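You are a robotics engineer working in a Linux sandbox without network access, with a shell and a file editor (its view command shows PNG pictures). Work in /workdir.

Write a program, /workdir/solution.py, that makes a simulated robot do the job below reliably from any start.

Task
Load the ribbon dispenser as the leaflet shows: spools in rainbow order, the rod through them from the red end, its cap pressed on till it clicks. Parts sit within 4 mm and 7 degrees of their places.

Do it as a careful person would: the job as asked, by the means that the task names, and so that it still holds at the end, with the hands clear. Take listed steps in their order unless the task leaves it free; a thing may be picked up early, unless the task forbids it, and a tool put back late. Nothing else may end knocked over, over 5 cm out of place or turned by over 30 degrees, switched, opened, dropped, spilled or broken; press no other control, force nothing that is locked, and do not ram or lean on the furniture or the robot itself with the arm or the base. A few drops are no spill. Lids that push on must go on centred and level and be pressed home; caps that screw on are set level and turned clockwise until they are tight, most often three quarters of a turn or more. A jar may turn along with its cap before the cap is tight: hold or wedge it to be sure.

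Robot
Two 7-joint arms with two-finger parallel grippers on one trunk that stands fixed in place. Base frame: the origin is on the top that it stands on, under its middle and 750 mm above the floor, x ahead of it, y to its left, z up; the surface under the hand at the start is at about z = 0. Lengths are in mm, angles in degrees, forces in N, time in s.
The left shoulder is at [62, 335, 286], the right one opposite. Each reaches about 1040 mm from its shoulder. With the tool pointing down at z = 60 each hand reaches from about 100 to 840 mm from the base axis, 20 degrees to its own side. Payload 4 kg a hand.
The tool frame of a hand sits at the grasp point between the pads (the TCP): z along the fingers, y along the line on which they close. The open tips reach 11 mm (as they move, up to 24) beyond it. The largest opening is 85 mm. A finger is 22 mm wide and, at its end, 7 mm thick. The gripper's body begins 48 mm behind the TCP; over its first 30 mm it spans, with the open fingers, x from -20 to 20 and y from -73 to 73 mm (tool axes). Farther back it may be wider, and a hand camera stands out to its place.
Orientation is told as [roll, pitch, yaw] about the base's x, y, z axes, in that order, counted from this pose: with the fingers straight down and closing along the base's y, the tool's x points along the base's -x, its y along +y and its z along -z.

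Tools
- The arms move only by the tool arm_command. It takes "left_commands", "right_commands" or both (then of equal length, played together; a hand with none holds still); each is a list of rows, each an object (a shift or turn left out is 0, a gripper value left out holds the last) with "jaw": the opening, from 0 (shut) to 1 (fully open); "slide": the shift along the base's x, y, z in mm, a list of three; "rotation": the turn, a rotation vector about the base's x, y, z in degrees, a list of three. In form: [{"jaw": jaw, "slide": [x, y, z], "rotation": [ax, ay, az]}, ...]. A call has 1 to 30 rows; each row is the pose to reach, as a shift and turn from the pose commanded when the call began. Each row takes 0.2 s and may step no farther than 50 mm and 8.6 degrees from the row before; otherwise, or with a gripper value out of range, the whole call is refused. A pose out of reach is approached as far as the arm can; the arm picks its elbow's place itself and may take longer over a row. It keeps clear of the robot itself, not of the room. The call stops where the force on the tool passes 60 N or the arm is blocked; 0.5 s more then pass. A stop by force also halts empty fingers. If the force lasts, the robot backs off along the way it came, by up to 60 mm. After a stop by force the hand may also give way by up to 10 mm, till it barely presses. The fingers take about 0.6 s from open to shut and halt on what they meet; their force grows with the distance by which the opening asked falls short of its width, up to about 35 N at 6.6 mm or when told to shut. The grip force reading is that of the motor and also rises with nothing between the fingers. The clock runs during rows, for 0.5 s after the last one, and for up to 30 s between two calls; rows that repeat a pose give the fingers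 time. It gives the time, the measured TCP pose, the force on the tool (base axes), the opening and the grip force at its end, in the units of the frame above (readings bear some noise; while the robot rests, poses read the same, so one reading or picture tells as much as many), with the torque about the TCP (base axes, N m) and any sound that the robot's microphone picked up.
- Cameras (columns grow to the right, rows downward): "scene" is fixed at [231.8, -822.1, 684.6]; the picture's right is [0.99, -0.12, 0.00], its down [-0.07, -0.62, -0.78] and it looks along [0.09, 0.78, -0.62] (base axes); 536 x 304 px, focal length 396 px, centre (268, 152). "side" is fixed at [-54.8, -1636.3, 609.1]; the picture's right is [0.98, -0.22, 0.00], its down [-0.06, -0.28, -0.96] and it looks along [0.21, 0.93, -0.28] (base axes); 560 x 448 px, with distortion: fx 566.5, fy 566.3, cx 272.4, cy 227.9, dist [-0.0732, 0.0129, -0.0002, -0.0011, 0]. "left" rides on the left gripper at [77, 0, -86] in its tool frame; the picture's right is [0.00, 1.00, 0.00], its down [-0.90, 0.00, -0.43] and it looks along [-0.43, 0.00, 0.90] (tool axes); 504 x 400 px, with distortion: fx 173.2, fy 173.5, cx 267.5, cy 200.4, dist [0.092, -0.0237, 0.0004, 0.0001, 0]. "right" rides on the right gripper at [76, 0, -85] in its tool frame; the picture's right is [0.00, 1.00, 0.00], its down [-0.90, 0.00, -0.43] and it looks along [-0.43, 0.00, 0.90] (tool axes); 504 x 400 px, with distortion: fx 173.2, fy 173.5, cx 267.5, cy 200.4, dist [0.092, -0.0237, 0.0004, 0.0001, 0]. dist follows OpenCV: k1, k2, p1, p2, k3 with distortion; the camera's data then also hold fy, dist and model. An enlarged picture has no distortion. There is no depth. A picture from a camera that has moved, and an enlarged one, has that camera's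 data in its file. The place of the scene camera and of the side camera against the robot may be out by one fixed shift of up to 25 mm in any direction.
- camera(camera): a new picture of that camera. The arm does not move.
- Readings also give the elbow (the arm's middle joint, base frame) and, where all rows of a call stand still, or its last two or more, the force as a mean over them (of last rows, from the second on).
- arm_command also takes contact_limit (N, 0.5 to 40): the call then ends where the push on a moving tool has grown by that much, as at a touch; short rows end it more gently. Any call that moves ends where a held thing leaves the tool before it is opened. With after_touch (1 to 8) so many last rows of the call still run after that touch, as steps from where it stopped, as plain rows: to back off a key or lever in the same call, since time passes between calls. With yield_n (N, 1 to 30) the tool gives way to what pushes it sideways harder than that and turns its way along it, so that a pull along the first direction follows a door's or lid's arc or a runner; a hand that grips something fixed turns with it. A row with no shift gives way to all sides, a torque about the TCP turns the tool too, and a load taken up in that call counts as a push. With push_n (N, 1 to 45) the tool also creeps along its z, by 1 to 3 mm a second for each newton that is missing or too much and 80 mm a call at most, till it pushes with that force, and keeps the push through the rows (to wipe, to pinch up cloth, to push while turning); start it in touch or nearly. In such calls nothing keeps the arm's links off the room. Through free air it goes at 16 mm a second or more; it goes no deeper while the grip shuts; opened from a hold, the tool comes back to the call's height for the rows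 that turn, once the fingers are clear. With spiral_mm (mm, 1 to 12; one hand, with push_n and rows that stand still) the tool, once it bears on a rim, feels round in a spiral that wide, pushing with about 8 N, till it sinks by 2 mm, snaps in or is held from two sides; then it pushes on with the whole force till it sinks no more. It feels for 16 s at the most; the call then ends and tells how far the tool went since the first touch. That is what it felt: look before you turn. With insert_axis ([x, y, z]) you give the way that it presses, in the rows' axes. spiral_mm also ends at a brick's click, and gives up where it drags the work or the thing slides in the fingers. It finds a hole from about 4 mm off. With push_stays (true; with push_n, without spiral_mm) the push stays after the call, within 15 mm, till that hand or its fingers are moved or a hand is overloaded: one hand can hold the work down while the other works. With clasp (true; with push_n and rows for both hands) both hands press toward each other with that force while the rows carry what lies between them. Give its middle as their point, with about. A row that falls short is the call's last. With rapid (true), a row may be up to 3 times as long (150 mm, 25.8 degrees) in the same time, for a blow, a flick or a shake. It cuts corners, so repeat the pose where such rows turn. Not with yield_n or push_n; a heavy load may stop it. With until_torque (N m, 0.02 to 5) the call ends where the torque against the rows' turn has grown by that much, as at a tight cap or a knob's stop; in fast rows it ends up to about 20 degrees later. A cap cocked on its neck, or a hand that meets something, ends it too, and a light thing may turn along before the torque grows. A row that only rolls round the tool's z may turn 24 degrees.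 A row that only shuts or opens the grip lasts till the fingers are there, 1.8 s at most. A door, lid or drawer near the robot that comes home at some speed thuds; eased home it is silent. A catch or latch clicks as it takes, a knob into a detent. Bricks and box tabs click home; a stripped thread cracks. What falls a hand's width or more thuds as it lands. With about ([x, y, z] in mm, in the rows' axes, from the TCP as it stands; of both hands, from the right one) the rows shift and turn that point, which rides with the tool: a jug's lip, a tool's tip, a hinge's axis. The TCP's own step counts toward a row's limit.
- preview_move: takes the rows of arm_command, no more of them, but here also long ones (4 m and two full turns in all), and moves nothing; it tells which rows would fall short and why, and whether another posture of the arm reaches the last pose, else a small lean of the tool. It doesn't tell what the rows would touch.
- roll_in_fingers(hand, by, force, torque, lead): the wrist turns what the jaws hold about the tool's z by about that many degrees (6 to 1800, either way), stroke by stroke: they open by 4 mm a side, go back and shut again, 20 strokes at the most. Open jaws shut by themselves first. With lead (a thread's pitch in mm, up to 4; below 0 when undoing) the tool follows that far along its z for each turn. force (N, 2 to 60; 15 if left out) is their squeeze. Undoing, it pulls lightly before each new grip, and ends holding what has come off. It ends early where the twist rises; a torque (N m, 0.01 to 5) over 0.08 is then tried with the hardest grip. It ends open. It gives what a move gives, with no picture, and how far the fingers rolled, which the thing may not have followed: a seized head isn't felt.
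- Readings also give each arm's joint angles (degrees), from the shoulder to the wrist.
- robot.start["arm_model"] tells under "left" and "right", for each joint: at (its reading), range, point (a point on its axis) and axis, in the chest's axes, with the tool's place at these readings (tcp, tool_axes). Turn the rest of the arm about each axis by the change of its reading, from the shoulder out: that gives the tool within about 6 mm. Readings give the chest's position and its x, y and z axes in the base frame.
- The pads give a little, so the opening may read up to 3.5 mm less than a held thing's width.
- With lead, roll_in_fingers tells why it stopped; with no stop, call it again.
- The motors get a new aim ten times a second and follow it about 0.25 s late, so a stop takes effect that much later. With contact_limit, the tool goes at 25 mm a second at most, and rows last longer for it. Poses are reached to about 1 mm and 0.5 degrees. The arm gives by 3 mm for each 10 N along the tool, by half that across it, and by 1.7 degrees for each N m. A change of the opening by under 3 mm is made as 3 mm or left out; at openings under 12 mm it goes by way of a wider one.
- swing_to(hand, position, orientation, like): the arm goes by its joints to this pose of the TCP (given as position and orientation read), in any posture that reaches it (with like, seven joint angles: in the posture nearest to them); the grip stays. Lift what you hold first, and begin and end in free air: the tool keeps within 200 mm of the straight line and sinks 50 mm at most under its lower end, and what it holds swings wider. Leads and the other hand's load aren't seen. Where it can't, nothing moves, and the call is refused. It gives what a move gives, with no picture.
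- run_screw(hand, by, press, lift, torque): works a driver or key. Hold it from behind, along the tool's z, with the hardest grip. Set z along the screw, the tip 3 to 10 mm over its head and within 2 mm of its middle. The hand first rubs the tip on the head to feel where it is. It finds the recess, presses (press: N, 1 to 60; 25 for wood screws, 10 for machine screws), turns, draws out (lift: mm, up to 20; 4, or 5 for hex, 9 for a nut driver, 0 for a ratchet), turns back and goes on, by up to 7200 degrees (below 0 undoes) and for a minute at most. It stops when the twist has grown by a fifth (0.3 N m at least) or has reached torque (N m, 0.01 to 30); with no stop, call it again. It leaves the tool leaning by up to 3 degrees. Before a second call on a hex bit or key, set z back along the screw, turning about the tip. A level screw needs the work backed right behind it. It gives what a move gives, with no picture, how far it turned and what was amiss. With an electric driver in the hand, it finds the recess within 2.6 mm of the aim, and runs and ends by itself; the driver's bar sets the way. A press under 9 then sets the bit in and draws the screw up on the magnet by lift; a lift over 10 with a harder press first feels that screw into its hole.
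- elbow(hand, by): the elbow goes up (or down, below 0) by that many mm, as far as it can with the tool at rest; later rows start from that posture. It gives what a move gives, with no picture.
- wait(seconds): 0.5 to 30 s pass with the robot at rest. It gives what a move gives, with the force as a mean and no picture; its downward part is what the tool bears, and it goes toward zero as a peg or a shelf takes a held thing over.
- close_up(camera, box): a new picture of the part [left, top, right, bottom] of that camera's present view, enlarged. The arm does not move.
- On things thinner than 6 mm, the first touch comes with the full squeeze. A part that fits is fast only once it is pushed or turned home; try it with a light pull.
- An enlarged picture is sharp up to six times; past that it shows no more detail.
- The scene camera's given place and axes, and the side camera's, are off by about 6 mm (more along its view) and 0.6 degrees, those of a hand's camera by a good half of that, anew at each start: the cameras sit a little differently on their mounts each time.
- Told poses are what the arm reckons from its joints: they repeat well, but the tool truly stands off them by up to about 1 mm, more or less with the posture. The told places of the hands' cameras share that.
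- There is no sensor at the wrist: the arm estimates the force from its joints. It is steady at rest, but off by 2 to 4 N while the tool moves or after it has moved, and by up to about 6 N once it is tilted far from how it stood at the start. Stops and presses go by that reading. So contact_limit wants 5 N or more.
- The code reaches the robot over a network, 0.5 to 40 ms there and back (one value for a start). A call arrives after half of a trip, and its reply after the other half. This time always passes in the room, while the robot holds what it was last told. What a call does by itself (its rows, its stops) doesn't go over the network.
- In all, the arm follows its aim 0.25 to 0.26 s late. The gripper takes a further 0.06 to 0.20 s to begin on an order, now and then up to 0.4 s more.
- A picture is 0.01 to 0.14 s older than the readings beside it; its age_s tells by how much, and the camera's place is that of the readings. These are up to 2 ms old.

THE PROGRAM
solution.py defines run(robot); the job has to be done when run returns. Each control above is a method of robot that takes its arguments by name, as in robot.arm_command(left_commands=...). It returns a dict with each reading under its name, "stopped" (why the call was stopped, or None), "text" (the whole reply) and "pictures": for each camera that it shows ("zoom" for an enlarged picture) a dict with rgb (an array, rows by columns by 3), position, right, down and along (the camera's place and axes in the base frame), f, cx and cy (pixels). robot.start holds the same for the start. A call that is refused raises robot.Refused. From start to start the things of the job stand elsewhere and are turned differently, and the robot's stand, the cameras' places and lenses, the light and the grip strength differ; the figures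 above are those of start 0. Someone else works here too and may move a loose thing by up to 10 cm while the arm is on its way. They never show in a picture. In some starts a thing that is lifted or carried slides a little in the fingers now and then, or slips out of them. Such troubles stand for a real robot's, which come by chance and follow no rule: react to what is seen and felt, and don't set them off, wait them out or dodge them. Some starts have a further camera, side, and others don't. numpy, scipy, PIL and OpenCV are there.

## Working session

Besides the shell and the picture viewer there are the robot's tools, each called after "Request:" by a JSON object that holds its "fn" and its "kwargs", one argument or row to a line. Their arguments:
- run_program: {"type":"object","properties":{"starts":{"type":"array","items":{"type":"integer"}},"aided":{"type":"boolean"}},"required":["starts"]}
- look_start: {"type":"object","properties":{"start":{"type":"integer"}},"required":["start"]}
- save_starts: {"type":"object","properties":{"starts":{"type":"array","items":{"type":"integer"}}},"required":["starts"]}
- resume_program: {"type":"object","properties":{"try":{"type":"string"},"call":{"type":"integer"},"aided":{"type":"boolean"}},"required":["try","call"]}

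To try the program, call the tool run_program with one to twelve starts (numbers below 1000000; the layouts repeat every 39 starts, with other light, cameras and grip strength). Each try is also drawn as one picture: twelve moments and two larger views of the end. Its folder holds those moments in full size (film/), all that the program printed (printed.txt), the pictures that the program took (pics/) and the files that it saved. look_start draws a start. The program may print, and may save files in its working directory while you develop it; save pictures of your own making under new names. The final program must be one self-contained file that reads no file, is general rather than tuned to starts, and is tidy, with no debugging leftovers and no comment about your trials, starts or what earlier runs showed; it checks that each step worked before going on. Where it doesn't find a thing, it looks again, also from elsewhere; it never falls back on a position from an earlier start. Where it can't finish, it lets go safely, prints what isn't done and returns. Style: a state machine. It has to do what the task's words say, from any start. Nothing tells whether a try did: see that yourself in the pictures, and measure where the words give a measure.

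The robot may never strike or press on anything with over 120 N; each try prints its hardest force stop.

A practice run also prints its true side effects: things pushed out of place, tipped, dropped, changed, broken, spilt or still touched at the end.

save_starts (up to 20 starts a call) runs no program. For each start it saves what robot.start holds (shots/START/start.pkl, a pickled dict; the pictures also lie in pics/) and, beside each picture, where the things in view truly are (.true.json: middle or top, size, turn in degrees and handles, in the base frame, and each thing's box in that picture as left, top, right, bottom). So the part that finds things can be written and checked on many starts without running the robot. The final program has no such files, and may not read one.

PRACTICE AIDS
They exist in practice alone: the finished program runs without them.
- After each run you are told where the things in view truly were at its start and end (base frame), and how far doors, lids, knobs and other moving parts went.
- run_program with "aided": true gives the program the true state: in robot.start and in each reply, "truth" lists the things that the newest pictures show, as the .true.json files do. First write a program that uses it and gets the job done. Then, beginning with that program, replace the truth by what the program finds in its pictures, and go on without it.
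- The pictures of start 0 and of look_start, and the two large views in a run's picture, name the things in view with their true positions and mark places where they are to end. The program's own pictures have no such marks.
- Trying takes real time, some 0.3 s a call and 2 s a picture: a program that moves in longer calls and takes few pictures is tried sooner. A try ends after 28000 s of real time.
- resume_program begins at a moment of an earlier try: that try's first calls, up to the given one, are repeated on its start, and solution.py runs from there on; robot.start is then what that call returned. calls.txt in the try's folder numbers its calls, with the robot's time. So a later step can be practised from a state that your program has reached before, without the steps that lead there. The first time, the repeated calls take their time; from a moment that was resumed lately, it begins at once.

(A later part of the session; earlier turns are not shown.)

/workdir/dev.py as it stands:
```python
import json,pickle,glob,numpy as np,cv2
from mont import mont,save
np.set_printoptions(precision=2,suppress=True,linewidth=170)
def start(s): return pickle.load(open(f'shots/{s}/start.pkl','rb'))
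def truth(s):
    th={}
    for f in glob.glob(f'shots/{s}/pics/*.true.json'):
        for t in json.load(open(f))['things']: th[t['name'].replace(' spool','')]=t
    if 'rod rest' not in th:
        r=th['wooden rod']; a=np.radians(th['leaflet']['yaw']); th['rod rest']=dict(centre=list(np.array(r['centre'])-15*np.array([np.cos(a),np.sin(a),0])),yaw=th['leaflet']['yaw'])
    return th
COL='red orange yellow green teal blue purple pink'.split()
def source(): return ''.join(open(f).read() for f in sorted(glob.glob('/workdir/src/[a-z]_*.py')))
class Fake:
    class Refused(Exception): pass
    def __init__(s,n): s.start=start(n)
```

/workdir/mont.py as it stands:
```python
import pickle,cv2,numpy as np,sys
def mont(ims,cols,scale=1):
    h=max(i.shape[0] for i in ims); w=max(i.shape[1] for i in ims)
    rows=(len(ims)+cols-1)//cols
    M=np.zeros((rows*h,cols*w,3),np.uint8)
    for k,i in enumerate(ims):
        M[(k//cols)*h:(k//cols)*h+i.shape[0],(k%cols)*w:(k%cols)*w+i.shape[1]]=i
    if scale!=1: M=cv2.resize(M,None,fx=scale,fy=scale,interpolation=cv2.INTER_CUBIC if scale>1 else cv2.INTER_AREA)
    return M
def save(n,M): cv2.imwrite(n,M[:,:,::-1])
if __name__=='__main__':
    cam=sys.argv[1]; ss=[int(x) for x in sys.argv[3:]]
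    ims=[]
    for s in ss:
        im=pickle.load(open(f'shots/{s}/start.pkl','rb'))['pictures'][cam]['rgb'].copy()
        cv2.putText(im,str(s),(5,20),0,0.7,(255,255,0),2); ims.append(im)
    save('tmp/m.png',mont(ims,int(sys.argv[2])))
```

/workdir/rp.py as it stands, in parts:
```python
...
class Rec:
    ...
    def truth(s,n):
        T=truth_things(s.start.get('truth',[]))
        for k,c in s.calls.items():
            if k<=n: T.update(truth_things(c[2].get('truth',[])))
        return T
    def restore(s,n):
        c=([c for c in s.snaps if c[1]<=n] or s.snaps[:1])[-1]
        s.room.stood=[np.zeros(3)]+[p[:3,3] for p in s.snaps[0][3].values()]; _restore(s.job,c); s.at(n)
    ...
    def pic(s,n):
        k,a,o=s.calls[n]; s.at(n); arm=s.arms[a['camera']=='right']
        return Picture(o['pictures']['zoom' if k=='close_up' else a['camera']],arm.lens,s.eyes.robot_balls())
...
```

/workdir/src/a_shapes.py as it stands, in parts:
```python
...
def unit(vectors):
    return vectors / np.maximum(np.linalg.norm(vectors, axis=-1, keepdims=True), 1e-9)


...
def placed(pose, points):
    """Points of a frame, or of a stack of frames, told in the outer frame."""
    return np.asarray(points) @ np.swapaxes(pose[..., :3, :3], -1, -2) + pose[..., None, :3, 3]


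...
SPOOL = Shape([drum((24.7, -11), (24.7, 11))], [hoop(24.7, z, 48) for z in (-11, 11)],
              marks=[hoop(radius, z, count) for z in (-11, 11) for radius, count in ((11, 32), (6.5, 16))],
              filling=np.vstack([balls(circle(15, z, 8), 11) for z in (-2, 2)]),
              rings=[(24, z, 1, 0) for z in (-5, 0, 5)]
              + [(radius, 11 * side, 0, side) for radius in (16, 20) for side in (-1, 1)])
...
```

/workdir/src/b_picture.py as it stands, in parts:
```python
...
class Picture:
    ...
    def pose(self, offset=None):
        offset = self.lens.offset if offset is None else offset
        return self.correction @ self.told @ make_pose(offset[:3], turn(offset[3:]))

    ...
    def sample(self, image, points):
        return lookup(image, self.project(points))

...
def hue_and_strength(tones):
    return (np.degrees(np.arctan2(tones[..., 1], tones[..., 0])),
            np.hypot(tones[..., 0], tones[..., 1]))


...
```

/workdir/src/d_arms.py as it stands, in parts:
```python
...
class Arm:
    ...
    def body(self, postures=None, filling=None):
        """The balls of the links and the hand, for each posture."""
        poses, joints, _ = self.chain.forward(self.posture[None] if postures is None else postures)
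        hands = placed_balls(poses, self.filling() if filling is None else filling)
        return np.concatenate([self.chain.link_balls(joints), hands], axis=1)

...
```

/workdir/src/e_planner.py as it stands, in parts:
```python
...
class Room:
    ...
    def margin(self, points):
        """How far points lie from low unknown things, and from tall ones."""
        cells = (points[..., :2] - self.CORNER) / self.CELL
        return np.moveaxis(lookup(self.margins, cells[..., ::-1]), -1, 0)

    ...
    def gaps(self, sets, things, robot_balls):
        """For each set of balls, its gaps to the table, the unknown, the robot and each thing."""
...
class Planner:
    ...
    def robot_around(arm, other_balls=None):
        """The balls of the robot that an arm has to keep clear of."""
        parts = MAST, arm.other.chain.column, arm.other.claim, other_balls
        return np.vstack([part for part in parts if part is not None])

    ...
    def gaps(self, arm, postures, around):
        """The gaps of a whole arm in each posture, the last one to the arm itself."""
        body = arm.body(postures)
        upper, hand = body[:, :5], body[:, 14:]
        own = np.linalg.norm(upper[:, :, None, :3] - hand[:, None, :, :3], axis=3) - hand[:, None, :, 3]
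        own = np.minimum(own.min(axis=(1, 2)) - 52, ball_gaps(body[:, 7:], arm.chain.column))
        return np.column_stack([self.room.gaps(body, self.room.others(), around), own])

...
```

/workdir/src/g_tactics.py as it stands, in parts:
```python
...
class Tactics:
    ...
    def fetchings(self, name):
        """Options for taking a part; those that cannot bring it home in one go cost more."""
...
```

```bash
cd /workdir; cat src/d_arms.py src/e_planner.py
```

```text
# ---------------------------------------------------------------------- arms

TOOL_DOWN = np.diag([-1.0, 1.0, -1.0])
FULL_GAP, FINGER_HALF = 85.0, 11.0
MAST = np.vstack([balls(lattice((0,), (0,), (20, 60, 100)), 48),
                  balls(lattice((-90, -45, 0, 15), (0,), (130,)), 42),
                  balls(135 * Z + np.outer(range(40, 760, 40), (-0.255, 0, 0.967)), 28),
                  balls((-190, 0, 880), 130)])


def finger_reach(gap):
    """How far the fingertips stand beyond the TCP at an opening."""
    return np.sqrt(57.5 ** 2 - (gap / 2 - 5.5) ** 2) - 33


@lru_cache(maxsize=None)
def hand_balls(gap):
    """Balls that fill the fingers, the gripper, its camera and the wrist, in the tool frame."""
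    half, tip = gap / 2, finger_reach(gap)
    knuckle = np.array([0, half + 8, tip - 43])
    finger = np.vstack([
        balls(lattice((-8, 0, 8), (half + 3.3,), tip - np.array([3, 10, 18, 27])), 3.6),
        balls(lattice((-2, 2), (half + 7,), tip - np.array([12, 21, 30])), 6.5),
        balls(np.linspace((0, half + 22, tip - 48), (0, 45 + half / 3, -78), 3), 15),
        balls(lattice((-9, 9), (0,), (0,)) + knuckle, 10), balls((0, 30, -75), 21)])
    body = np.vstack([balls(lattice((0,), (-10, 10), (-70,)), 23), balls((0, 0, -105), 39),
                      balls(lattice((0,), (0,), range(-135, -320, -35)), 46),
                      balls(lattice((83,), (-8, 8), (-99,)), 23), balls((55, 0, -115), 18),
                      balls(lattice((58,), (-25, 0, 25), (-154,)), 29),
                      balls(lattice((-38,), (0,), (-92, -112)), 20)])
    return np.vstack([finger, finger * (1, -1, 1, 1), body])


def placed_balls(pose, filling):
    centres = placed(pose, filling[:, :3])
    return np.concatenate([centres, np.broadcast_to(filling[:, 3:], (*centres.shape[:-1], 1))], -1)


def ball_gaps(sets, others):
    """For each set of balls, the gap to the nearest of the other balls."""
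    flat = sets.reshape(-1, 4)
    gaps = (cdist(flat[:, :3], others[:, :3]) - others[:, 3]).min(axis=1) - flat[:, 3]
    return gaps.reshape(len(sets), -1).min(axis=1)


class Chain:
    """The kinematics of one arm, for stacks of postures."""

    def __init__(self, model, chest):
        self.told, self.limits = np.array(model["at"]), np.array(model["range"]).T
        self.points = placed(chest, [*model["point"], model["tcp"]])
        self.axes = unit(np.array(model["axis"]) @ chest[:3, :3].T)
        self.tool = Rotation.from_matrix(chest[:3, :3] @ np.array(model["tool_axes"]).T).as_matrix()
        (pose,), (joints,), (axes,) = self.forward(np.zeros((1, 7)))
        self.signs, self.upright = np.sign(axes[:, 1] + axes[:, 2]), pose[:3, :3]
        self.shoulder = np.array([*joints[0, :2], joints[1, 2]])
        self.lengths = np.diff([*joints[1::2, 2], pose[2, 3]])
        self.column = balls(np.linspace(self.shoulder * (1, 1, 0.05), self.shoulder, 8), 50)

    def forward(self, postures):
        """The tool's poses, and the joints' places and axes."""
        change = np.radians(postures - self.told)[..., None, None]
        rotation = np.tile(np.eye(3), (len(postures), 1, 1))
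        point, joints, axes = np.tile(self.points[0], (len(postures), 1)), [], []
        for j, axis in enumerate(self.axes):
            joints.append(point)
            axes.append(rotation @ axis)
            cross = np.cross(np.eye(3), axis)
            rotation = rotation @ (np.eye(3) + np.sin(change[:, j]) * cross
                                   + (1 - np.cos(change[:, j])) * (cross @ cross))
            point = point + rotation @ (self.points[j + 1] - self.points[j])
        return make_pose(point, rotation @ self.tool), np.stack(joints, 1), np.stack(axes, 1)

    def follow(self, postures, poses, steps=4):
        """The nearest postures that give the poses, and which of them get there."""
        for _ in range(steps):
            now, joints, axes = self.forward(postures)
            twist = np.cross(now[:, :3, :3], poses[:, :3, :3], axis=1).sum(axis=2) / 2
            miss = np.hstack([(poses - now)[:, :3, 3] / 300, twist])
            effect = np.concatenate([np.cross(axes, now[:, None, :3, 3] - joints) / 300, axes], 2)
            square = effect.transpose(0, 2, 1) @ effect + 1e-3 * np.eye(6)
            postures = postures + np.degrees(effect @ np.linalg.solve(square, miss[..., None]))[..., 0]
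        return postures, np.linalg.norm(miss, axis=1) < 0.01

    def solve(self, poses):
        """Postures for the poses: their pose's index, their elbow's swivel, their angles."""
        upper, fore, hand = self.lengths
        swivels = np.arange(-80, 81, 20)
        index, swivel = np.repeat(np.arange(len(poses)), len(swivels)), np.tile(swivels, len(poses))
        reach = poses[index, :3, 3] - hand * poses[index, :3, 2] - self.shoulder
        span = np.linalg.norm(reach, axis=1, keepdims=True).clip(upper - fore + 1, upper + fore - 1)
        along = (upper ** 2 - fore ** 2 + span ** 2) / (2 * span)
        side = unit(np.cross(Z, reach))
        lean = np.radians(swivel)[:, None]
        out = np.cos(lean) * np.cross(unit(reach), side) + np.sin(lean) * side
        first = unit(along * unit(reach) + np.sqrt(upper ** 2 - along ** 2) * out)
        second = unit(reach - upper * first)
        hinge = unit(np.cross(first, second))
        frames = [np.stack([np.cross(hinge, z), hinge, z], axis=2) for z in (first, second)]
        wrist = frames[1].transpose(0, 2, 1) @ poses[index, :3, :3] @ self.upright.T
        bend = np.degrees(np.arccos((first * second).sum(axis=1, keepdims=True).clip(-1, 1)))
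        postures = np.vstack([np.hstack([a, bend, b]) for a, b in
                              product(self.ball_joint(frames[0]), self.ball_joint(wrist))])
        postures = (postures * self.signs + 180) % 360 - 180
        fit = self.leeway(postures).min(axis=1) > 3
        return np.tile(index, 4)[fit], np.tile(swivel, 4)[fit], postures[fit]

    @staticmethod
    def ball_joint(r):
        """Both sets of turns about z, y and z that make each rotation."""
        turns = np.degrees(np.column_stack([np.arctan2(r[:, 1, 2], r[:, 0, 2]),
                                            np.arccos(r[:, 2, 2].clip(-1, 1)),
                                            np.arctan2(r[:, 2, 1], -r[:, 2, 0])]))
        return turns, turns * (1, -1, 1) + (180, 0, 180)

    def leeway(self, postures):
        return np.minimum(postures - self.limits[0], self.limits[1] - postures)

    def link_balls(self, joints):
        """Balls along the upper arm and the forearm."""
        share = np.linspace(0, 1, 8)[1:, None]
        centres = np.concatenate([joints[:, a, None] * (1 - share) + joints[:, b, None] * share
                                  for a, b in ((1, 3), (3, 5))], axis=1)
        return np.concatenate([centres, np.full((*centres.shape[:2], 1), 52.0)], axis=2)


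class Arm:
    """One arm: its readings, what it holds, and its plain moves."""

    def __init__(self, robot, name):
        self.robot, self.name, self.other, self.lens = robot, name, None, Lens()
        start = robot.start
        chest = make_pose(start["chest position"], np.array(start["chest axes"]).T)
        self.chain = Chain(start["arm_model"][name], chest)
        self.read(start)
        self.mount = np.linalg.inv(self.pose) @ camera_pose(start["pictures"][name])
        self.load = None   # the held thing, with its pose in the tool frame
        self.claim = None  # the balls of the space that it needs while it may not be sent away

    def read(self, reply):
        tilt = Rotation.from_euler("xyz", reply[f"{self.name}_orientation"], degrees=True)
        self.pose = make_pose(reply[f"{self.name}_position"], tilt.as_matrix() @ TOOL_DOWN)
        self.posture = np.array(reply[f"{self.name}_joint angles"], float)
        self.force = np.array(reply[f"{self.name}_force"], float)
        self.gap = float(np.clip(reply[f"{self.name}_finger_gap"], 0, FULL_GAP))

    def take_in(self, reply):
        self.read(reply)
        self.other.read(reply)
        return reply

    @property
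    def carried(self):
        return Thing(self.load.name, self.pose @ self.load.pose)

    def hold(self, pose):
        """Notes where the load is now."""
        self.load = Thing(self.load.name, np.linalg.inv(self.pose) @ pose)

    def filling(self):
        """The balls of the hand and of its load, in the tool frame."""
        return hand_filling(self.gap, self.load)

    def body(self, postures=None, filling=None):
        """The balls of the links and the hand, for each posture."""
        poses, joints, _ = self.chain.forward(self.posture[None] if postures is None else postures)
        hands = placed_balls(poses, self.filling() if filling is None else filling)
        return np.concatenate([self.chain.link_balls(joints), hands], axis=1)

    def command(self, rows, **limits):
        return self.take_in(self.robot.arm_command(**{f"{self.name}_commands": rows}, **limits))

    def glide(self, pose, step=30.0, **limits):
        """Moves the tool straight to a pose and returns the reply."""
        shift, twist = difference(self.pose, pose)
        count = int(min(max(np.linalg.norm(shift) / step, np.linalg.norm(twist) / 6), 28)) + 1
        shares = [*(np.arange(count) + 1) / count, 1.0]
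        return self.command([{"slide": (shift * share).tolist(), "rotation": (twist * share).tolist()}
                             for share in shares], **limits)

    def move(self, *poses, **limits):
        """Moves the tool straight to each pose in turn; it is not meant to touch anything."""
        for pose in poses:
            if self.glide(pose, **limits)["stopped"] or distance(self.pose, pose) > 8:
                raise Setback(f"the {self.name} hand was held up")

    def set_gap(self, gap):
        self.command([{"jaw": float(np.clip(gap / FULL_GAP, 0, 1))}] * 2)

    def swing(self, posture):
        pose = self.chain.forward(posture[None])[0][0]
        tilt = Rotation.from_matrix(pose[:3, :3] @ TOOL_DOWN).as_euler("xyz", degrees=True)
        return self.take_in(self.robot.swing_to(hand=self.name, position=pose[:3, 3].tolist(),
                                                orientation=tilt.tolist(), like=posture.tolist()))


def hand_filling(gap, load=None):
    hand = hand_balls(round(gap))
    return hand if load is None else np.vstack([hand, placed_balls(load.pose, load.shape.filling)])


# ------------------------------------------------------------------ the room

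class Room:
    """The things found so far, and the ground that was seen to be bare table.

    Where no bare table was seen, something unknown stands: a low thing if the patch
    is small, else one of any height.
    """
    CELL, CORNER, CELLS, LOW = 10.0, np.array([-400.0, -1000.0]), (170, 190), 170.0

    def __init__(self):
        self.things = {}
        self.lost = set()  # things that are no longer where they were last seen
        self.fitted = {}   # the poses, in the dispenser's frame, of the parts that sit in it
        self.stood = [np.zeros(3)]  # places where things have stood, so surely on the table
        self.spots = grid(self.CORNER, self.CELLS, self.CELL)
        self.bare = np.zeros(self.CELLS, bool)
        self.margins = np.zeros((*self.CELLS, 2), np.float32)

    def others(self, *names):
        return [thing for name, thing in self.things.items()
                if name not in names and name not in self.lost]

    def knows(self, name):
        return name in self.things and name not in self.lost

    def put(self, name, pose):
        """Notes where a thing is; what sits in the dispenser moves along with it."""
        if name not in self.things:
            self.stood.append(pose[:3, 3])
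        self.things[name] = Thing(name, pose)
        self.lost.discard(name)
        self.fitted.pop(name, None)
        if name == "dispenser":
            self.things.update({part: Thing(part, pose @ seat) for part, seat in self.fitted.items()})

    def fit(self, name, seat):
        self.put(name, self.things["dispenser"].pose @ seat)
        self.fitted[name] = seat

    def lose(self, name):
        self.lost.add(name)
        self.fitted.pop(name, None)

    def imagined(self):
        """A copy in which things can be moved for planning."""
        room = copy(self)
        room.things, room.lost, room.fitted = dict(self.things), set(self.lost), dict(self.fitted)
        return room

    def remove(self, name):
        self.things.pop(name, None)
        self.fitted.pop(name, None)

    def on_table(self, spots):
        return inside_hull(np.array(self.stood), spots, 0)

    def clear(self, cells):
        """Notes cells as free of anything unknown."""
        self.bare |= cells
        free = ndimage.binary_opening(self.bare, np.ones((3, 3)))
        for thing in self.things.values():
            free |= thing.distances(self.spots + 8 * Z) < (10 if thing.name == "leaflet" else 25)
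        patches = ndimage.label(~ndimage.binary_closing(free, np.ones((3, 3))))[0]
        areas = np.bincount(patches.ravel())[patches]
        for level, largest in enumerate((12, 250)):
            free = (patches == 0) | (areas <= largest)
            self.margins[..., level] = self.CELL * (ndimage.distance_transform_edt(free)
                                                    - ndimage.distance_transform_edt(~free))

    def margin(self, points):
        """How far points lie from low unknown things, and from tall ones."""
        cells = (points[..., :2] - self.CORNER) / self.CELL
        return np.moveaxis(lookup(self.margins, cells[..., ::-1]), -1, 0)

    def unknown_gaps(self, centres, radii):
        low, tall = self.margin(centres)
        return np.minimum(np.maximum(low, centres[..., 2] - self.LOW), tall) - radii - 5

    def gaps(self, sets, things, robot_balls):
        """For each set of balls, its gaps to the table, the unknown, the robot and each thing."""
        centres, radii = sets[..., :3], sets[..., 3]
        gaps = [(centres[..., 2] - radii).min(axis=1), self.unknown_gaps(centres, radii).min(axis=1),
                ball_gaps(sets, robot_balls) - 12]
        for thing in things:
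            corners = placed(thing.pose, thing.shape.corners)
            near = centres[..., 2] - radii < corners[:, 2].max() + 50
            spread = radii[near][:, None] + 50
            near[near] = np.all((centres[near] > corners.min(axis=0) - spread)
                                & (centres[near] < corners.max(axis=0) + spread), axis=1)
            each = np.full(radii.shape, 50.0)
            each[near] = thing.distances(centres[near]) - radii[near]
            gaps.append(each.min(axis=1))
        return np.column_stack(gaps)


# ------------------------------------------------------------------ planning

# A route is a few tool poses that are joined by straight moves, with the load that
# it is meant for. An option holds an arm's postures for the first and the last pose.
Route = namedtuple("Route", "poses cost load")
Option = namedtuple("Option", "cost arm route posture last")


def route_by(pose, *shifts, cost=0.0, load=None):
    """The route through a pose shifted in each of these ways, or to the pose alone."""
    return Route([shifted(pose, shift) for shift in shifts or (0,)], cost, load)


def travel(start, end):
    """The cost of going from one posture to another."""
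    return np.abs(end - start).max(axis=-1) / 70


def best_first(options):
    return sorted(options, key=lambda option: option.cost + travel(option.arm.posture, option.posture))


def dearer(options, extra):
    return [option._replace(cost=option.cost + extra) for option in options]


def stops_along(routes, spacing):
    """The same number of poses along each route, about that far apart."""
    keys = np.array([route.poses for route in routes]).swapaxes(0, 1)
    stops = [keys[0]]
    for a, b in zip(keys, keys[1:]):
        shift = b[:, :3, 3] - a[:, :3, 3]
        twist = Rotation.from_matrix(b[:, :3, :3] @ a[:, :3, :3].swapaxes(1, 2)).as_rotvec(degrees=True)
        count = int(np.linalg.norm(np.hstack([shift, 3 * twist]), axis=1).max() / spacing) + 1
        stops += [make_pose(a[:, :3, 3] + shift * share, turn(twist * share) @ a[:, :3, :3])
                  for share in (np.arange(count) + 1) / count]
    return np.stack(stops, axis=1)


class Planner:
    """Chooses postures for routes, and leads the arms there without touching anything."""
    BERTH = 22.0

    def __init__(self, room, arms):
        self.room, self.arms, self.rng = room, arms, np.random.default_rng(0)
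        self.trodden = {arm: arm.posture[None] for arm in arms}  # postures on the latest paths

    @staticmethod
    def robot_around(arm, other_balls=None):
        """The balls of the robot that an arm has to keep clear of."""
        parts = MAST, arm.other.chain.column, arm.other.claim, other_balls
        return np.vstack([part for part in parts if part is not None])

    def options(self, arm, routes, filling, things, other_balls=None):
        """The routes that a hand of this filling can go, each in its best postures, best first."""
        if not routes:
            return []
        around = self.robot_around(arm, other_balls)
        hands = placed_balls(stops_along(routes, 14), filling)
        gaps = self.room.gaps(hands.reshape(len(routes), -1, 4), things,
                              np.vstack([around, arm.chain.column]))
        costs = ([route.cost for route in routes] + 3 * np.exp(-gaps[:, 1:3] / 30).sum(axis=1)
                 + 4 * np.exp(-gaps[:, 3:].clip(-9) / 6).sum(axis=1))
        free = np.flatnonzero(gaps.min(axis=1) > 0.3)
        if not len(free):
            return []
        stops = stops_along([routes[i] for i in free], 60)
        index, swivel, postures = arm.chain.solve(stops[:, 0])
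        strain, first = np.zeros(len(index)), None
        for k in range(stops.shape[1]):
            if not len(index):
                return []
            postures, fine = arm.chain.follow(postures, stops[index, k])
            first = postures if first is None else first
            leeway = arm.chain.leeway(postures)
            links = arm.chain.link_balls(arm.chain.forward(postures)[1])
            gaps = self.room.gaps(links, things, around).clip(-9)
            straight = np.abs(postures[:, 1::2])
            strain = np.maximum(strain, 4 * np.exp(-leeway.clip(0) / 10).sum(axis=1)
                                + 3 * np.exp(-straight / 12).sum(axis=1)
                                + 3 * np.exp(-gaps[:, :3] / 30).sum(axis=1))
            fine &= (leeway.min(axis=1) > 7) & (gaps.min(axis=1) > 5) & (straight[:, 1] > 15)
            index, swivel, postures, first, strain = (
                part[fine] for part in (index, swivel, postures, first, strain))
        total = costs[free[index]] + strain + (swivel / 45) ** 2
        return [Option(total[i], arm, routes[free[index[i]]], first[i], postures[i])
                for i in np.argsort(total + travel(arm.posture, first))[:40]]

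    def gaps(self, arm, postures, around):
        """The gaps of a whole arm in each posture, the last one to the arm itself."""
        body = arm.body(postures)
        upper, hand = body[:, :5], body[:, 14:]
        own = np.linalg.norm(upper[:, :, None, :3] - hand[:, None, :, :3], axis=3) - hand[:, None, :, 3]
        own = np.minimum(own.min(axis=(1, 2)) - 52, ball_gaps(body[:, 7:], arm.chain.column))
        return np.column_stack([self.room.gaps(body, self.room.others(), around), own])

    @staticmethod
    def between(start, end):
        return np.linspace(start, end, int(np.abs(end - start).max() / 2.5) + 3)

    def waypoints(self, arm, ends):
        """Postures that a path may lead through: above either end, strewn between, or trodden."""
        poses = arm.chain.forward(ends)[0]
        points, raised = [], ends
        for rise in range(50, 251, 50):
            raised, fine = arm.chain.follow(raised, shifted(poses, rise * Z))
            points.append(raised[fine])
        anchors = np.vstack([ends, *points])
        picks = anchors[self.rng.integers(len(anchors), size=(2, 240))]
        share = self.rng.uniform(size=(240, 7))
        noise = self.rng.normal(size=(240, 7)) * self.rng.uniform(3, 40, (240, 1))
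        strewn = picks[0] * share + picks[1] * (1 - share) + noise
        points = np.vstack([*points, strewn, self.trodden[arm]])
        return points[(arm.chain.leeway(points).min(axis=1) > 9) & (points[:, 3] > 20)]

    def path(self, arm, goal, around):
        """Postures that lead to the goal by straight lines of the joints, or None."""
        ends = np.array([arm.posture, goal])
        end_gaps, end_places = self.gaps(arm, ends, around), arm.chain.forward(ends)[0][:, :3, 3]

        def passable(postures):
            """Near either end the arm may be as close to things as it is there."""
            away = cdist(arm.chain.forward(postures)[0][:, :3, 3], end_places)
            needed = (end_gaps - 4 + 0.12 * away[..., None]).min(axis=1).clip(None, self.BERTH)
            return np.all(self.gaps(arm, postures, around) >= needed, axis=1)

        if end_gaps[1, 2] < 0:
            return None
        if passable(self.between(*ends)).all():
            return ends
        points = self.waypoints(arm, ends)
        points = np.vstack([ends, points[passable(points)]])
        heights = arm.chain.forward(points)[0][:, 2, 3].clip(250) - 250
        lengths = (cdist(points, points, "chebyshev") + 0.3 * cdist(points, points) + 25
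                   + 0.1 * (heights + heights[:, None]))
        checked = set()
        for _ in range(250):
            before = dijkstra(lengths, indices=1, return_predecessors=True)[1]
            if before[0] < 0:
                break
            chain = [0]
            while chain[-1] != 1:
                chain.append(before[chain[-1]])
            for a, b in zip(chain, chain[1:]):
                if (a, b) not in checked and not passable(self.between(points[a], points[b])).all():
                    lengths[a, b] = lengths[b, a] = np.inf
                    break
                checked.add((a, b))
            else:
                self.trodden[arm] = np.vstack([self.trodden[arm][-40:], points[chain[1:-1]]])
                return points[chain]
        return None

    def swing(self, arm, start, end):
        """Swings along one line of a path, in parts where the tool would stray or the arm refuses."""
        places = arm.chain.forward(self.between(start, end))[0][:, :3, 3]
        stray = np.linalg.norm(places - np.linspace(places[0], places[-1], len(places)), axis=1)
        short = np.abs(end - start).max() < 20
        if short or (stray.max() < 130 and places[:, 2].min() > places[[0, -1], 2].min() - 25):
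            try:
                reply = arm.swing(end)
            except arm.robot.Refused:
                reply = arm.glide(arm.chain.forward(end[None])[0][0]) if short else None
            if reply:
                if reply["stopped"]:
                    raise Setback(f"the {arm.name} arm was stopped: {reply['stopped']}")
                return
        self.swing(arm, start, (start + end) / 2)
        self.swing(arm, (start + end) / 2, end)

    def lead(self, arm, goal):
        """Leads an arm to a posture around the other arm; tells whether there was a way."""
        path = self.path(arm, goal, self.robot_around(arm, arm.other.body()[0]))
        for start, end in zip(path, path[1:]) if path is not None else ():
            if np.abs(end - start).max() > 0.5:
                self.swing(arm, start, end)
        return path is not None

    def make_way(self, arm, swept):
        """Takes an arm out of the space that the other one is about to sweep."""
        if arm.claim is not None or ball_gaps(arm.body(), swept)[0] > 50:
            return
        foot, routes = arm.chain.shoulder * (1, 1, 0), []
        for out, (reach, height, lean), roll in product(
                circle(1, 0, 18), ((300, 200, 0), (300, 330, 0), (220, 280, -0.4), (420, 330, 0)),
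                (-90, 0, 90)):
            pose = aimed(foot + out * reach + height * Z, out * lean - Z, turn(roll * Z) @ out)
            routes.append(route_by(pose, cost=angle(out, X + 0.6 * unit(foot)) / 20))
        rests = self.options(arm, routes, arm.filling(), self.room.others(), swept)
        for rest in rests[::4]:
            if self.lead(arm, rest.posture):
                return

    def reach(self, options):
        """Leads an arm to the start of the best option that it can get to, and returns that."""
        tried = []
        for option in options:
            arm = option.arm
            if len(tried) == 8:
                break
            if any(arm is old.arm and travel(old.posture, option.posture) < 0.4 for old in tried):
                continue
            tried.append(option)
            path = self.path(arm, option.posture, self.robot_around(arm))
            if path is None:
                continue
            path = [*path, option.last]
            postures = np.vstack([self.between(a, b)[::-3] for a, b in zip(path, path[1:])])
            swept = arm.body(postures).reshape(-1, 4)
            self.make_way(arm.other, swept[swept[:, 3] > 14])
            if self.lead(arm, option.posture):
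                return option
        raise NoWay("no arm has a free way there")

    def reach_both(self, first, second):
        """Leads both arms to their options, in an order that fences neither of them in."""
        for one, other in ((first, second), (second, first)):
            one.arm.claim = other.arm.claim = None
            with suppress(Setback):
                for option in (one, other):
                    self.reach([option])
                    option.arm.claim = option.arm.body()[0]
                return
        raise NoWay("the arms are in each other's way")
```

```bash
cd /workdir; cat rp.py x_log.py lg cp.py mkres.py sim.py simall.sh; cat ed.py
```

```text
# offline access to a recorded run
from dev import *
import re,sys,time
exec(source()); exec(open('devtools.py').read())
class Rec:
    def __init__(s,run):
        P=pickle.load(open(f'runs/{run}/calls.pkl','rb')); s.start=P[0][1]; s.snaps=[c for c in P if c[0]=='snap']
        s.calls={}; n=0
        for c in P[1:]:
            if c[0] in('snap','refused'): continue
            n+=1
            s.calls[n]=c
        s.job=Job(s); s.arms=s.job.arms; s.eyes=s.job.eyes; s.room=s.job.room
    class Refused(Exception): pass
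    def truth(s,n):
        T=truth_things(s.start.get('truth',[]))
        for k,c in s.calls.items():
            if k<=n: T.update(truth_things(c[2].get('truth',[])))
        return T
    def restore(s,n):
        c=([c for c in s.snaps if c[1]<=n] or s.snaps[:1])[-1]
        s.room.stood=[np.zeros(3)]+[p[:3,3] for p in s.snaps[0][3].values()]; _restore(s.job,c); s.at(n)
    def at(s,n):
        for k in sorted(s.calls):
            if k<=n and 'left_position' in s.calls[k][2]: s.arms[0].take_in(s.calls[k][2])
    def pic(s,n):
        k,a,o=s.calls[n]; s.at(n); arm=s.arms[a['camera']=='right']
        return Picture(o['pictures']['zoom' if k=='close_up' else a['camera']],arm.lens,s.eyes.robot_balls())
    def looks(s): return [n for n,c in s.calls.items() if c[0]=='camera']
def overlay(p,things,covers=(),k=2,extra=None):
    im=cv2.resize(p.rgb,None,fx=k,fy=k,interpolation=cv2.INTER_CUBIC)
    for t in things:
        for q in traced(p,t,freedoms([X]),covers)[0]: cv2.circle(im,tuple(int(round(v)) for v in (q+.5)*k-.5),1,(0,255,255),-1)
    for q in (p.project(extra) if extra is not None else ()): cv2.circle(im,tuple(int(round(v)) for v in (q+.5)*k-.5),1,(255,0,255),-1)
    return im


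# ---- dev only: logging
import pickle as _pk, time as _time, traceback as _tb, functools as _ft
np.set_printoptions(precision=1,suppress=True,linewidth=200)
_L=open('log.txt','w'); _S=dict(t=0,n=0,truth={},pic=None); _P=[]
def _log(*a): print(f"{_S['t']:6.1f} #{_S['n']}",*a,file=_L,flush=True)
class _Proxy:
    def __init__(s,r): s.r=r; s.start=r.start; s.Refused=r.Refused; _S['truth']=truth_things(r.start.get('truth',[])); _P.append(('start',r.start))
    def __getattr__(s,k):
        def f(**a):
            try: o=getattr(s.r,k)(**a)
            except s.Refused as e: _log('REFUSED',k,str(e)[:200]); _P.append(('refused',_S['n'],a)); raise
            _S['n']+=1; _S['t']=o.get('time_s',_S['t'])
            if 'truth' in o: _S['truth'].update(truth_things(o['truth'])); _S['raw']=o['truth']
            extra=[l for l in o['text'].split('\n') if any(w in l.lower() for w in('sound','click','thud','heard','slid','slip'))]
            if o['stopped'] or extra: _log('   !',k,(o['stopped'] or '')[:70],[e[:150] for e in extra],[np.array(o[h+'_force']) for h in('left','right')])
            _P.append((k,a,o)); return o
        return f
def _err(name,pose):
    t=_S['truth'].get(name)
    if t is None: return ''
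    k=0 if name=='dispenser' else 2
    return f"{(pose[:3,3]-t.position)}{angle(pose[:3,k],t.pose[:3,k]):.1f}"
def _wrap(cls,name,after):
    g=getattr(cls,name)
    @_ft.wraps(g)
    def f(s,*a,**k):
        r=g(s,*a,**k); after(s,r,*a); return r
    setattr(cls,name,f)
def _state(name):
    g=getattr(Job,name)
    @_ft.wraps(g)
    def f(s):
        if name not in('decide','arrange'): _log('STATE',name,s.part)
        if name not in('decide','survey','relocate'): _P.append(('snap',_S['n'],s.part,{n:t.pose for n,t in s.room.things.items()},dict(s.room.fitted),s.room.bare.copy(),[a.lens.__dict__.copy() for a in s.arms],dict(state=name,lost=set(s.room.lost),stood=list(s.room.stood),loads=[a.load and (a.load.name,a.load.pose) for a in s.arms],claims=[a.claim for a in s.arms],votes=s.eyes.label_votes,sightings=[tuple(x) for x in s.eyes.sightings],moves=dict(s.eyes.moves),inspected=set(s.inspected))))
        try: return g(s)
        except Setback as e: _log('SETBACK',e); raise
    setattr(Job,name,f)
for _n in [n for n in 'survey decide arrange search find_label inspect fetch set_down relocate seat aim thread brace press recover give_up finish'.split() if hasattr(Job,n)]: _state(_n)
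_fo=fit_outline; _F=[]
def fit_outline(*a,**k):
    r=_fo(*a,**k); _S['fit']=r; _F.append((a[1],round(r.quality,2),r.count)); del _F[:-30]; return r
_wrap(Eyes,'notice',lambda s,r,p:_log('  look',' '.join(f"{n[:3]}:{distance(s.room.things[n].pose,_S['truth'][n].pose) if n in _S['truth'] else 0:.1f}" for n in sorted(s.confirmed)),'| lost',sorted(s.room.lost),'votes %.1f'%s.label_votes,'leaf'*('leaflet' in s.room.things)))
_wrap(Eyes,'lose',lambda s,r,n:_log('  LOSE',n,_F[-3:]))
_wrap(Eyes,'refer',lambda s,r,p:_log('  refer',_F[-1],placed(p.correction,s.room.things['dispenser'].position[None])[0]-s.room.things['dispenser'].position))
_ml=Arm.hold
def _hold(s,pose):
    old=s.carried.pose; _ml(s,pose); _log('  hold',_F[-2:],local(s.pose,pose[:3,3])-local(s.pose,old[:3,3]),'%.1f'%angle(old[:3,2],pose[:3,2]))
Arm.hold=_hold
_wrap(Eyes,'at_home',lambda s,r,p,n:r is not None and _log('  home?',n,r,_F[-1],local(s.room.things['dispenser'].pose,_S['fit'].pose[:3,3])-HOMES[n][:3,3]))
_wrap(Planner,'reach',lambda s,r,o:_log('  reach',r.arm.name,'%.1f'%r.cost,r.arm.pose[:3,3],r.arm.pose[:3,2]*10,'dq %.0f'%np.abs(r.arm.posture-r.posture).max()))
_wrap(Arm,'glide',lambda s,r,p,*a:(distance(s.pose,p)>1.2 or np.linalg.norm(difference(s.pose,p)[1])>.6) and _log('  glide off',s.pose[:3,3]-p[:3,3],difference(p,s.pose)[1]))
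_wrap(Job,'let_go',lambda s,r,a,*x:0); _lg=Job.let_go
def _let(s,a,*x):
    if s.part=='cap': _log('  let go',a.force)
    _lg(s,a,*x)
Job.let_go=_let
_wrap(Arm,'set_gap',lambda s,r,g:g==0 and _log('  grip %.1f'%s.gap))
def run(robot):
    t=_time.time(); job=None
    try:
        px=_Proxy(robot)
        if '_RES' in globals():
            px.start,c=_RES; _P[0]=('start',px.start); job=Job(px); job.arms[0].take_in(robot.start); _restore(job,c); _S['n0']=c[1]
            job.survey=getattr(job,c[7]['state'])
        else: job=Job(px)
        job.run()
    except Exception: _tb.print_exc(); _tb.print_exc(file=_L)
    _log('END wall %.0f'%(_time.time()-t),job and [a.lens.offset for a in job.arms]); _L.close()
    print('t=%.0f calls=%d wall=%.0f'%(_S['t'],_S['n'],_time.time()-t)); _pk.dump(_P,open('calls.pkl','wb'))
#!/bin/bash
# lg RUN: the notable lines of a log
for r in "$@"; do echo "== $r"; grep -E "SETBACK|LOSE|  ! |STATE (search|find_label|set_down|relocate|give_up|finish)|home\? .* False|Error|END|line [0-9]" /workdir/runs/$r/log.txt | cut -c1-${W:-170} | head -${N:-25}; done
# cp.py RUN cols scale callnumbers...: montage of the pictures of these calls
import sys,pickle,cv2
from mont import *
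C=[c for c in pickle.load(open(f'runs/{sys.argv[1]}/calls.pkl','rb')) if c[0] not in('start','snap','refused')]
import re
ref=[int(m.group(1)) for l in open(f'runs/{sys.argv[1]}/log.txt') if 'REFUSED' in l for m in [re.search(r'#(\d+)',l)]]
ims=[]
for n in map(int,sys.argv[4:]):
    k,a,o=C[n-1]; p=o['pictures']; im=p.get('zoom',p.get(a.get('camera')) or list(p.values())[0])['rgb'].copy()
    cv2.putText(im,str(n),(5,15),0,0.5,(255,255,0),1); ims.append(im)
save('tmp/m.png',mont(ims,int(sys.argv[2]),float(sys.argv[3])))
# mkres.py RUN call [extra files]: builds a solution that resumes from the last snapshot at or before that call
import sys,pickle,zlib,base64,os
P=pickle.load(open(f'runs/{sys.argv[1]}/calls.pkl','rb')); c=[c for c in P if c[0]=='snap' and c[1]<=int(sys.argv[2])][-1]
blob=base64.b64encode(zlib.compress(pickle.dumps((P[0][1],c)))).decode()
open('tmp/res.py','w').write(f"\nimport zlib as _z, base64 as _b\n_RES=_pk.loads(_z.decompress(_b.b64decode('{blob}')))\n")
os.system('./build.sh devtools.py x_log.py tmp/res.py '+' '.join(sys.argv[3:])); print('resume at call',c[1],c[7]['state'],c[2])
# kinematic simulation of the whole job with perfect eyes: sim.py starts...
from off import *
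import traceback
VERB='-v' in sys.argv
class Kin(Fake):
    def reply(s):
        o=dict(stopped=None,text='',heard='snap')
        for a in s.job.arms:
            p=a.chain.forward(s.q[a.name][None])[0][0]
            o.update({a.name+'_position':p[:3,3],a.name+'_orientation':Rotation.from_matrix(p[:3,:3]@TOOL_DOWN).as_euler('xyz',degrees=True),a.name+'_joint angles':s.q[a.name],a.name+'_force':np.zeros(3),a.name+'_finger_gap':s.g[a.name]})
        return o
    def swing_to(s,hand,position,orientation,like):
        s.t+=2+np.abs(s.q[hand]-like).max()/40; s.q[hand]=np.array(like); return s.reply()
    def arm_command(s,**k):
        for a in s.job.arms:
            rows=k.get(a.name+'_commands')
            if not rows: continue
            p0=a.chain.forward(s.q[a.name][None])[0][0]; s.t+=.5+.2*len(rows)
            for r in rows:
                p=moved_by(p0,np.array([*r.get('slide',(0,0,0)),*r.get('rotation',(0,0,0))],float))
                s.q[a.name]=a.chain.follow(s.q[a.name][None],p[None],6)[0][0].clip(*a.chain.limits)
                if 'jaw' in r: s.g[a.name]=r['jaw']*85 or {'brace':24,'relocate':80}.get(s.state,WIDTHS[s.job.part])
        return s.reply()
def look(s,arm):
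    p=copy(s.first[arm.name]); p.told=arm.pose@arm.mount; s.album=[*s.album[-5:],p]; s.confirmed=set(s.room.things)
    for n in list(s.room.lost): s.room.put(n,s.room.things[n].pose)
    return p
Eyes.look=look; Eyes.refer=lambda s,p:p; Eyes.close_up=lambda s,arm,*a:look(s,arm); Eyes.at_home=lambda *a:True
Eyes.measure_load=lambda *a:None; Eyes.measure_held_rod=lambda *a:None; Job.survey=lambda s:s.decide
def wrapstate(name):
    g=getattr(Job,name)
    def f(s):
        s.robot.state=name; s.robot.log.append(name+':'+str(s.part)[:3]); t=time.time()
        try: return g(s)
        finally:
            if name in('aim','brace') and s.holder: s.robot.log.append(f'[{s.holder.name} {angle(s.holder.load.axis,Z):.0f}]')
            if VERB: print(name,s.part,'%.1fs'%(time.time()-t),[a.pose[:3,3] for a in s.arms])
    f.__name__=name; setattr(Job,name,f)
for n in 'search find_label inspect fetch set_down relocate seat aim thread brace press recover give_up finish'.split(): wrapstate(n)
def make(n,skip=False):
    r=Kin(n); job=Job(r); r.job=job; r.q={a.name:a.posture for a in job.arms}; r.g=dict(left=85,right=85); r.t=0; r.log=[]
    room=world(n)[2]; job.room.__dict__.update(room.__dict__); job.eyes.label_votes=5
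    if skip:
        for s in RAINBOW: job.room.fit(s,HOMES[s])
    return r,job
if __name__=='__main__':
    import io,contextlib
    for n in [int(a) for a in sys.argv[1:] if a.isdigit()]:
        r,job=make(n,'-s' in sys.argv); t=time.time(); out=io.StringIO()
        try:
            with contextlib.redirect_stdout(sys.stdout if VERB else out): job.run()
        except Exception: traceback.print_exc()
        odd=[x for x in r.log if x.split(':')[0] not in('fetch','seat','inspect','thread','finish','aim','brace','press')]
        print(n,'t=%d cpu=%d'%(r.t,time.time()-t),' '.join(odd[:7]),'|',dict(Counter(l for l in out.getvalue().split('\n') if l and not l.startswith('Done'))) or '',flush=True)
export OMP_NUM_THREADS=1 OPENBLAS_NUM_THREADS=1; cd /workdir
(./py sim.py $1 $(seq 0 2 38) > tmp/s0.txt 2>&1 &  ./py sim.py $1 $(seq 1 2 38) > tmp/s1.txt 2>&1; wait); sort -n tmp/s0.txt tmp/s1.txt > tmp/s.txt
grep -E "recover|set_down|relocate|Error|cpu=[0-9]{3}" tmp/s.txt | cut -c1-230; wc -l < tmp/s.txt
def sub(p,*pairs):
    p='/workdir/'+p; s=open(p).read()
    for a,b in pairs:
        assert s.count(a)==1,(p,a,s.count(a)); s=s.replace(a,b)
    open(p,'w').write(s)
def cut(p,a,b,new):
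    """replaces from the start of a up to (not including) b"""
    p='/workdir/'+p; s=open(p).read(); assert s.count(a)==1,(a,s.count(a)); i=s.index(a); j=s.index(b,i+1) if b else len(s)
    open(p,'w').write(s[:i]+new+s[j:])
```

```bash
cd /workdir; cat devtools.py | head -60; cat > tmp/d38.py <<'E'
from rp import *
np.set_printoptions(precision=1,suppress=True,linewidth=200)
R=Rec('014_start38'); R.restore(18); J=R.job
for n,t in R.room.things.items(): print(n,t.position,t.axis)
print(R.room.lost,[a.pose[:3,3] for a in R.arms])
o=J.tactics.fetchings('red'); print(len(o),[(x.arm.name,round(x.cost,1)) for x in o[:5]])
for arm in R.arms:
    print(arm.name,J.planner.gaps(arm,arm.posture[None],J.planner.robot_around(arm,arm.other.body()[0])))
print(R.room.margin(R.room.things['red'].position))
E
./py tmp/d38.py; head -40 runs/014_start38/log.txt | cut -c1-200
```

```text
# ---- dev only
import pickle as _pk, time as _time
np.set_printoptions(precision=1,suppress=True,linewidth=160)
def truth_things(tr):
    out={}
    for t in tr:
        n=t['name'].replace(' spool',''); c=np.array(t['centre'],float); R=turn([0,0,t['yaw']])
        if n in RAINBOW: out[n]=Thing(n,make_pose(c))
        elif n=='end cap': out['cap']=Thing('cap',make_pose(c))
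        elif n=='ribbon dispenser': out['dispenser']=Thing('dispenser',make_pose(c*(1,1,0),R))
        elif n=='leaflet' and t['size'][0]>400 and c[1]>-400: out[n]=Thing(n,make_pose(c*(1,1,0)-96.5*R[:,1],R))
        elif n=='wooden rod':
            R=turn([0,0,t['yaw']+90]); ax=R[:,0]; out['rod']=Thing('rod',aimed(c-127.5*ax,ax,Z)); out['rod rest']=Thing('rod rest',make_pose((c-15*ax)*(1,1,0),R))
    return out

def _restore(job,c):
    r=job.room; r.things={k:Thing(k,p) for k,p in c[3].items()}; r.fitted=dict(c[4]); r.lost=set(); r.clear(c[5]); job.part=c[2]
    for a,d in zip(job.arms,c[6]): a.lens.__dict__.update(d)
    if len(c)>7:
        x=c[7]; r.lost=set(x['lost']); r.stood=x['stood']; job.eyes.label_votes=x['votes']; job.eyes.sightings=[Sighting(*v) for v in x['sightings']]; job.eyes.moves.update(x['moves']); job.inspected=x['inspected']
        for a,l,cl in zip(job.arms,x['loads'],x['claims']): a.load=l and Thing(*l); a.claim=cl
dispenser [451.9 312.    0. ] [0. 0. 1.]
red [391.7 126.5  11. ] [0. 0. 1.]
orange [883.1 182.   11. ] [0. 0. 1.]
yellow [237.  240.3  11. ] [0. 0. 1.]
green [730.  227.3  11. ] [0. 0. 1.]
blue [321.3  28.8  11. ] [0. 0. 1.]
teal [653.  103.1  11. ] [0. 0. 1.]
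purple [772.4  -5.7  11. ] [0. 0. 1.]
cap [221.5 -75.1  12.5] [0. 0. 1.]
rod [645.1  19.1  28. ] [-1.  -0.3  0. ]
rod rest [538.  -11.9   0. ] [0. 0. 1.]
leaflet [ 547.2 -114.2    0. ] [0. 0. 1.]
pink [181.7 150.3  11. ] [0. 0. 1.]
set() [array([454.6, 473.6, 330. ]), array([472.5, 188.1, 135.5])]
400 [('left', np.float64(7.5)), ('left', np.float64(7.6)), ('left', np.float64(7.9)), ('left', np.float64(7.8)), ('left', np.float64(8.2))]
left [[291.    9.6 224.4  50.   50.   50.   50.   50.   50.   50.   50.   50.   50.   50.   50.   50.  241.4]]
right [[ 97.6  36.6 224.4  50.   50.   50.   50.   50.   50.   50.   50.   50.   50.   50.   50.   50.  248.4]]
[436.8 436.8]
   0.0 #0 STATE survey red
   0.0 #0   look blu:9.1 gre:5.7 ora:6.8 red:7.6 yel:6.0 | lost [] votes 0.0 
   0.0 #0   look blu:8.5 cap:9.5 pur:4.7 red:6.8 tea:3.8 yel:9.2 | lost [] votes 0.0 
   7.0 #1   reach left 2.6 [511.2 346.5 228.2] [-2.3 -4.6 -8.6] dq 5
   7.0 #2   look blu:10.1 cap:13.9 dis:1.2 gre:2.7 red:8.5 tea:4.7 yel:8.2 | lost [] votes 0.0 
  11.7 #3   reach left 3.7 [368.5 186.7 210.8] [-5.6 -2.3 -8. ] dq 1
  11.7 #4   look blu:2.2 cap:5.1 dis:1.8 red:2.3 yel:4.2 | lost [] votes 0.0 
  17.9 #5   reach left 3.5 [485.6 144.1 210.3] [-2.3 -5.6 -8. ] dq 2
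  17.9 #6   LOSE dispenser [('dispenser', 0.32, 109), ('dispenser', 0.39, 33), ('dispenser', 0.92, 18)]
  17.9 #6   look blu:2.3 cap:0.7 red:1.0 tea:0.6 yel:1.1 | lost ['dispenser'] votes 0.0 
  21.7 #7   reach right 2.9 [384.4 -88.5 211.4] [ 2.3 -5.6 -8. ] dq 3
  21.7 #8   look blu:1.4 pur:6.0 rod:1.8 | lost ['dispenser'] votes 0.0 leaf
  24.8 #9   reach right 2.7 [274.4 -44.1 243. ] [-2.3 -3.3 -9.2] dq 0
  24.8 #10   look blu:1.3 cap:1.9 | lost ['dispenser'] votes 0.0 leaf
  34.5 #13   reach right 2.0 [419.1  37.4 260.7] [-0.  -1.2 -9.9] dq 3
  34.5 #14   look blu:2.9 cap:4.1 pur:1.7 red:2.5 rod:1.1 tea:1.4 | lost ['dispenser'] votes 0.0 leaf
  34.5 #14 STATE search red
  38.5 #15   reach right 1.8 [500.7 182.7 182.1] [-2.8  6.1 -7.4] dq 1
  38.5 #16   look pin:2.6 red:1.9 yel:1.3 | lost [] votes 1.0 leaf
  38.5 #16 STATE find_label red
  42.6 #17   reach right 1.1 [472.5 188.1 135.5] [-0.9  6.5 -7.5] dq 2
  42.6 #18   look dis:2.9 red:2.0 | lost [] votes 2.0 leaf
  42.6 #18 STATE fetch red
  42.6 #18 SETBACK no arm has a free way there
  42.6 #18 STATE recover red
  42.6 #18 STATE fetch red
  42.6 #18 SETBACK no arm has a free way there
  42.6 #18 STATE recover red
  42.6 #18 STATE fetch red
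  42.6 #18 SETBACK no arm has a free way there
  42.6 #18 STATE recover red
  42.6 #18 STATE fetch red
  42.6 #18 SETBACK no arm has a free way there
  42.6 #18 STATE recover red
  42.6 #18 STATE fetch red
  42.6 #18 SETBACK no arm has a free way there
  42.6 #18 STATE recover red
  42.6 #18 STATE fetch red
  42.6 #18 SETBACK no arm has a free way there
  42.6 #18 STATE recover red
```

```bash
cd /workdir; grep -nE "pin|LOSE" runs/014_start17/log.txt | cut -c1-220 | head -40
```

```text
21:  40.6 #21   LOSE dispenser [('dispenser', 0.42, 168), ('dispenser', 0.22, 224), ('dispenser', 0.25, 214)]
106: 268.7 #121   look blu:1.6 cap:1.3 dis:0.9 gre:0.9 pin:1.8 red:2.0 yel:1.7 | lost [] votes 2.2 leaf
122: 314.8 #146   look blu:7.8 cap:4.1 dis:3.0 gre:7.2 ora:1.6 pin:10.0 pur:2.7 tea:1.9 yel:5.3 | lost [] votes 2.6 leaf
134: 350.6 #165   look blu:0.9 pin:1.9 yel:1.2 | lost [] votes 2.6 leaf
172: 444.2 #217   look blu:1.2 pin:1.4 | lost [] votes 2.6 leaf
195: 499.7 #250 STATE fetch pink
197: 513.5 #256   LOSE pink [('dispenser', 0.81, 310), ('purple', 0.87, 97), ('pink', 0.65, 116)]
198: 513.5 #256   look  | lost ['pink'] votes 2.6 leaf
199: 513.5 #256   LOSE pink [('dispenser', 0.81, 310), ('purple', 0.87, 97), ('pink', 0.65, 116)]
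200: 513.5 #256 STATE search pink
202: 523.1 #261   look  | lost ['pink'] votes 2.6 leaf
203: 523.1 #261 STATE search pink
205: 525.3 #263   look  | lost ['pink'] votes 2.6 leaf
206: 525.3 #263 STATE search pink
208: 529.4 #265   home? pink False ('pink', 0.67, 43) [ 1.3 -0.3 -0.1]
209: 529.4 #265   look dis:1.7 | lost ['pink'] votes 2.9 leaf
210: 529.4 #265 STATE search pink
212: 532.2 #267   look cap:1.7 | lost ['pink'] votes 2.9 leaf
213: 532.2 #267 STATE search pink
215: 536.6 #270   look  | lost ['pink'] votes 2.9 leaf
216: 536.6 #270 STATE search pink
218: 541.7 #272   home? pink False ('pink', 0.65, 45) [-3.6 -0.  -0.1]
219: 541.7 #272   look cap:1.5 dis:1.3 pin:0.6 | lost [] votes 2.9 leaf
220: 541.7 #272 STATE fetch pink
222: 547.5 #275   LOSE pink [('pink', 0.0, 0), ('cap', 0.85, 102), ('pink', 0.64, 116)]
223: 547.5 #275   look  | lost ['pink'] votes 2.9 leaf
224: 547.5 #275   LOSE pink [('pink', 0.0, 0), ('cap', 0.85, 102), ('pink', 0.64, 116)]
225: 547.5 #275 STATE search pink
227: 553.9 #279   look  | lost ['pink'] votes 2.9 leaf
228: 553.9 #279 STATE search pink
230: 557.6 #281   look  | lost ['pink'] votes 2.9 leaf
231: 557.6 #281 STATE search pink
233: 562.0 #283   look cap:3.6 | lost ['pink'] votes 2.9 leaf
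234: 562.0 #283 STATE search pink
236: 566.9 #286   look cap:0.9 dis:1.6 pin:1.5 | lost [] votes 3.3 leaf
237: 566.9 #286 STATE fetch pink
239: 572.9 #289   LOSE pink [('pink', 0.15, 122), ('cap', 0.84, 101), ('pink', 0.66, 116)]
240: 572.9 #289   look  | lost ['pink'] votes 3.3 leaf
241: 572.9 #289   LOSE pink [('pink', 0.15, 122), ('cap', 0.84, 101), ('pink', 0.66, 116)]
242: 572.9 #289 STATE search pink
```

```bash
cd /workdir; cat > tmp/d17.py <<'E'
from rp import *
from mont import *
np.set_printoptions(precision=2,suppress=True,linewidth=200)
R=Rec('014_start17'); R.restore(250); ims=[]
T=R.truth(256)['pink']
for n in (256,272,275):
    p=R.pic(n); th=R.room.things['pink']
    pts=placed(th.pose,SPOOL.paint); f=(unit(p.eye-pts)*(SPOOL.facing@th.pose[:3,:3].T)).sum(axis=1)>.3
    t=p.sample(p.tones,pts[f]); h,s=hue_and_strength(t)
    print(n,np.percentile(h,[10,50,90]),np.percentile(s,[10,50,90]),np.percentile(t[:,2],[10,50,90]),np.percentile(p.sample(p.rgb,pts[f]),50,axis=0),p.lens.cast)
    ims.append(p.rgb)
save('tmp/m.png',mont(ims,3,1))
E
./py tmp/d17.py
```

```text
256 [57.6  60.92 65.11] [0.06 0.07 0.07] [0.63 0.64 0.64] [245.  244.  253.5] [-0.03 -0.02]
272 [ 0.3   8.3  21.74] [0.12 0.16 0.59] [0.05 0.61 0.64] [250. 220. 229.] [-0.02 -0.01]
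275 [38.34 40.13 42.49] [0.04 0.04 0.06] [0.64 0.64 0.64] [255. 254. 255.] [-0.03 -0.02]
```

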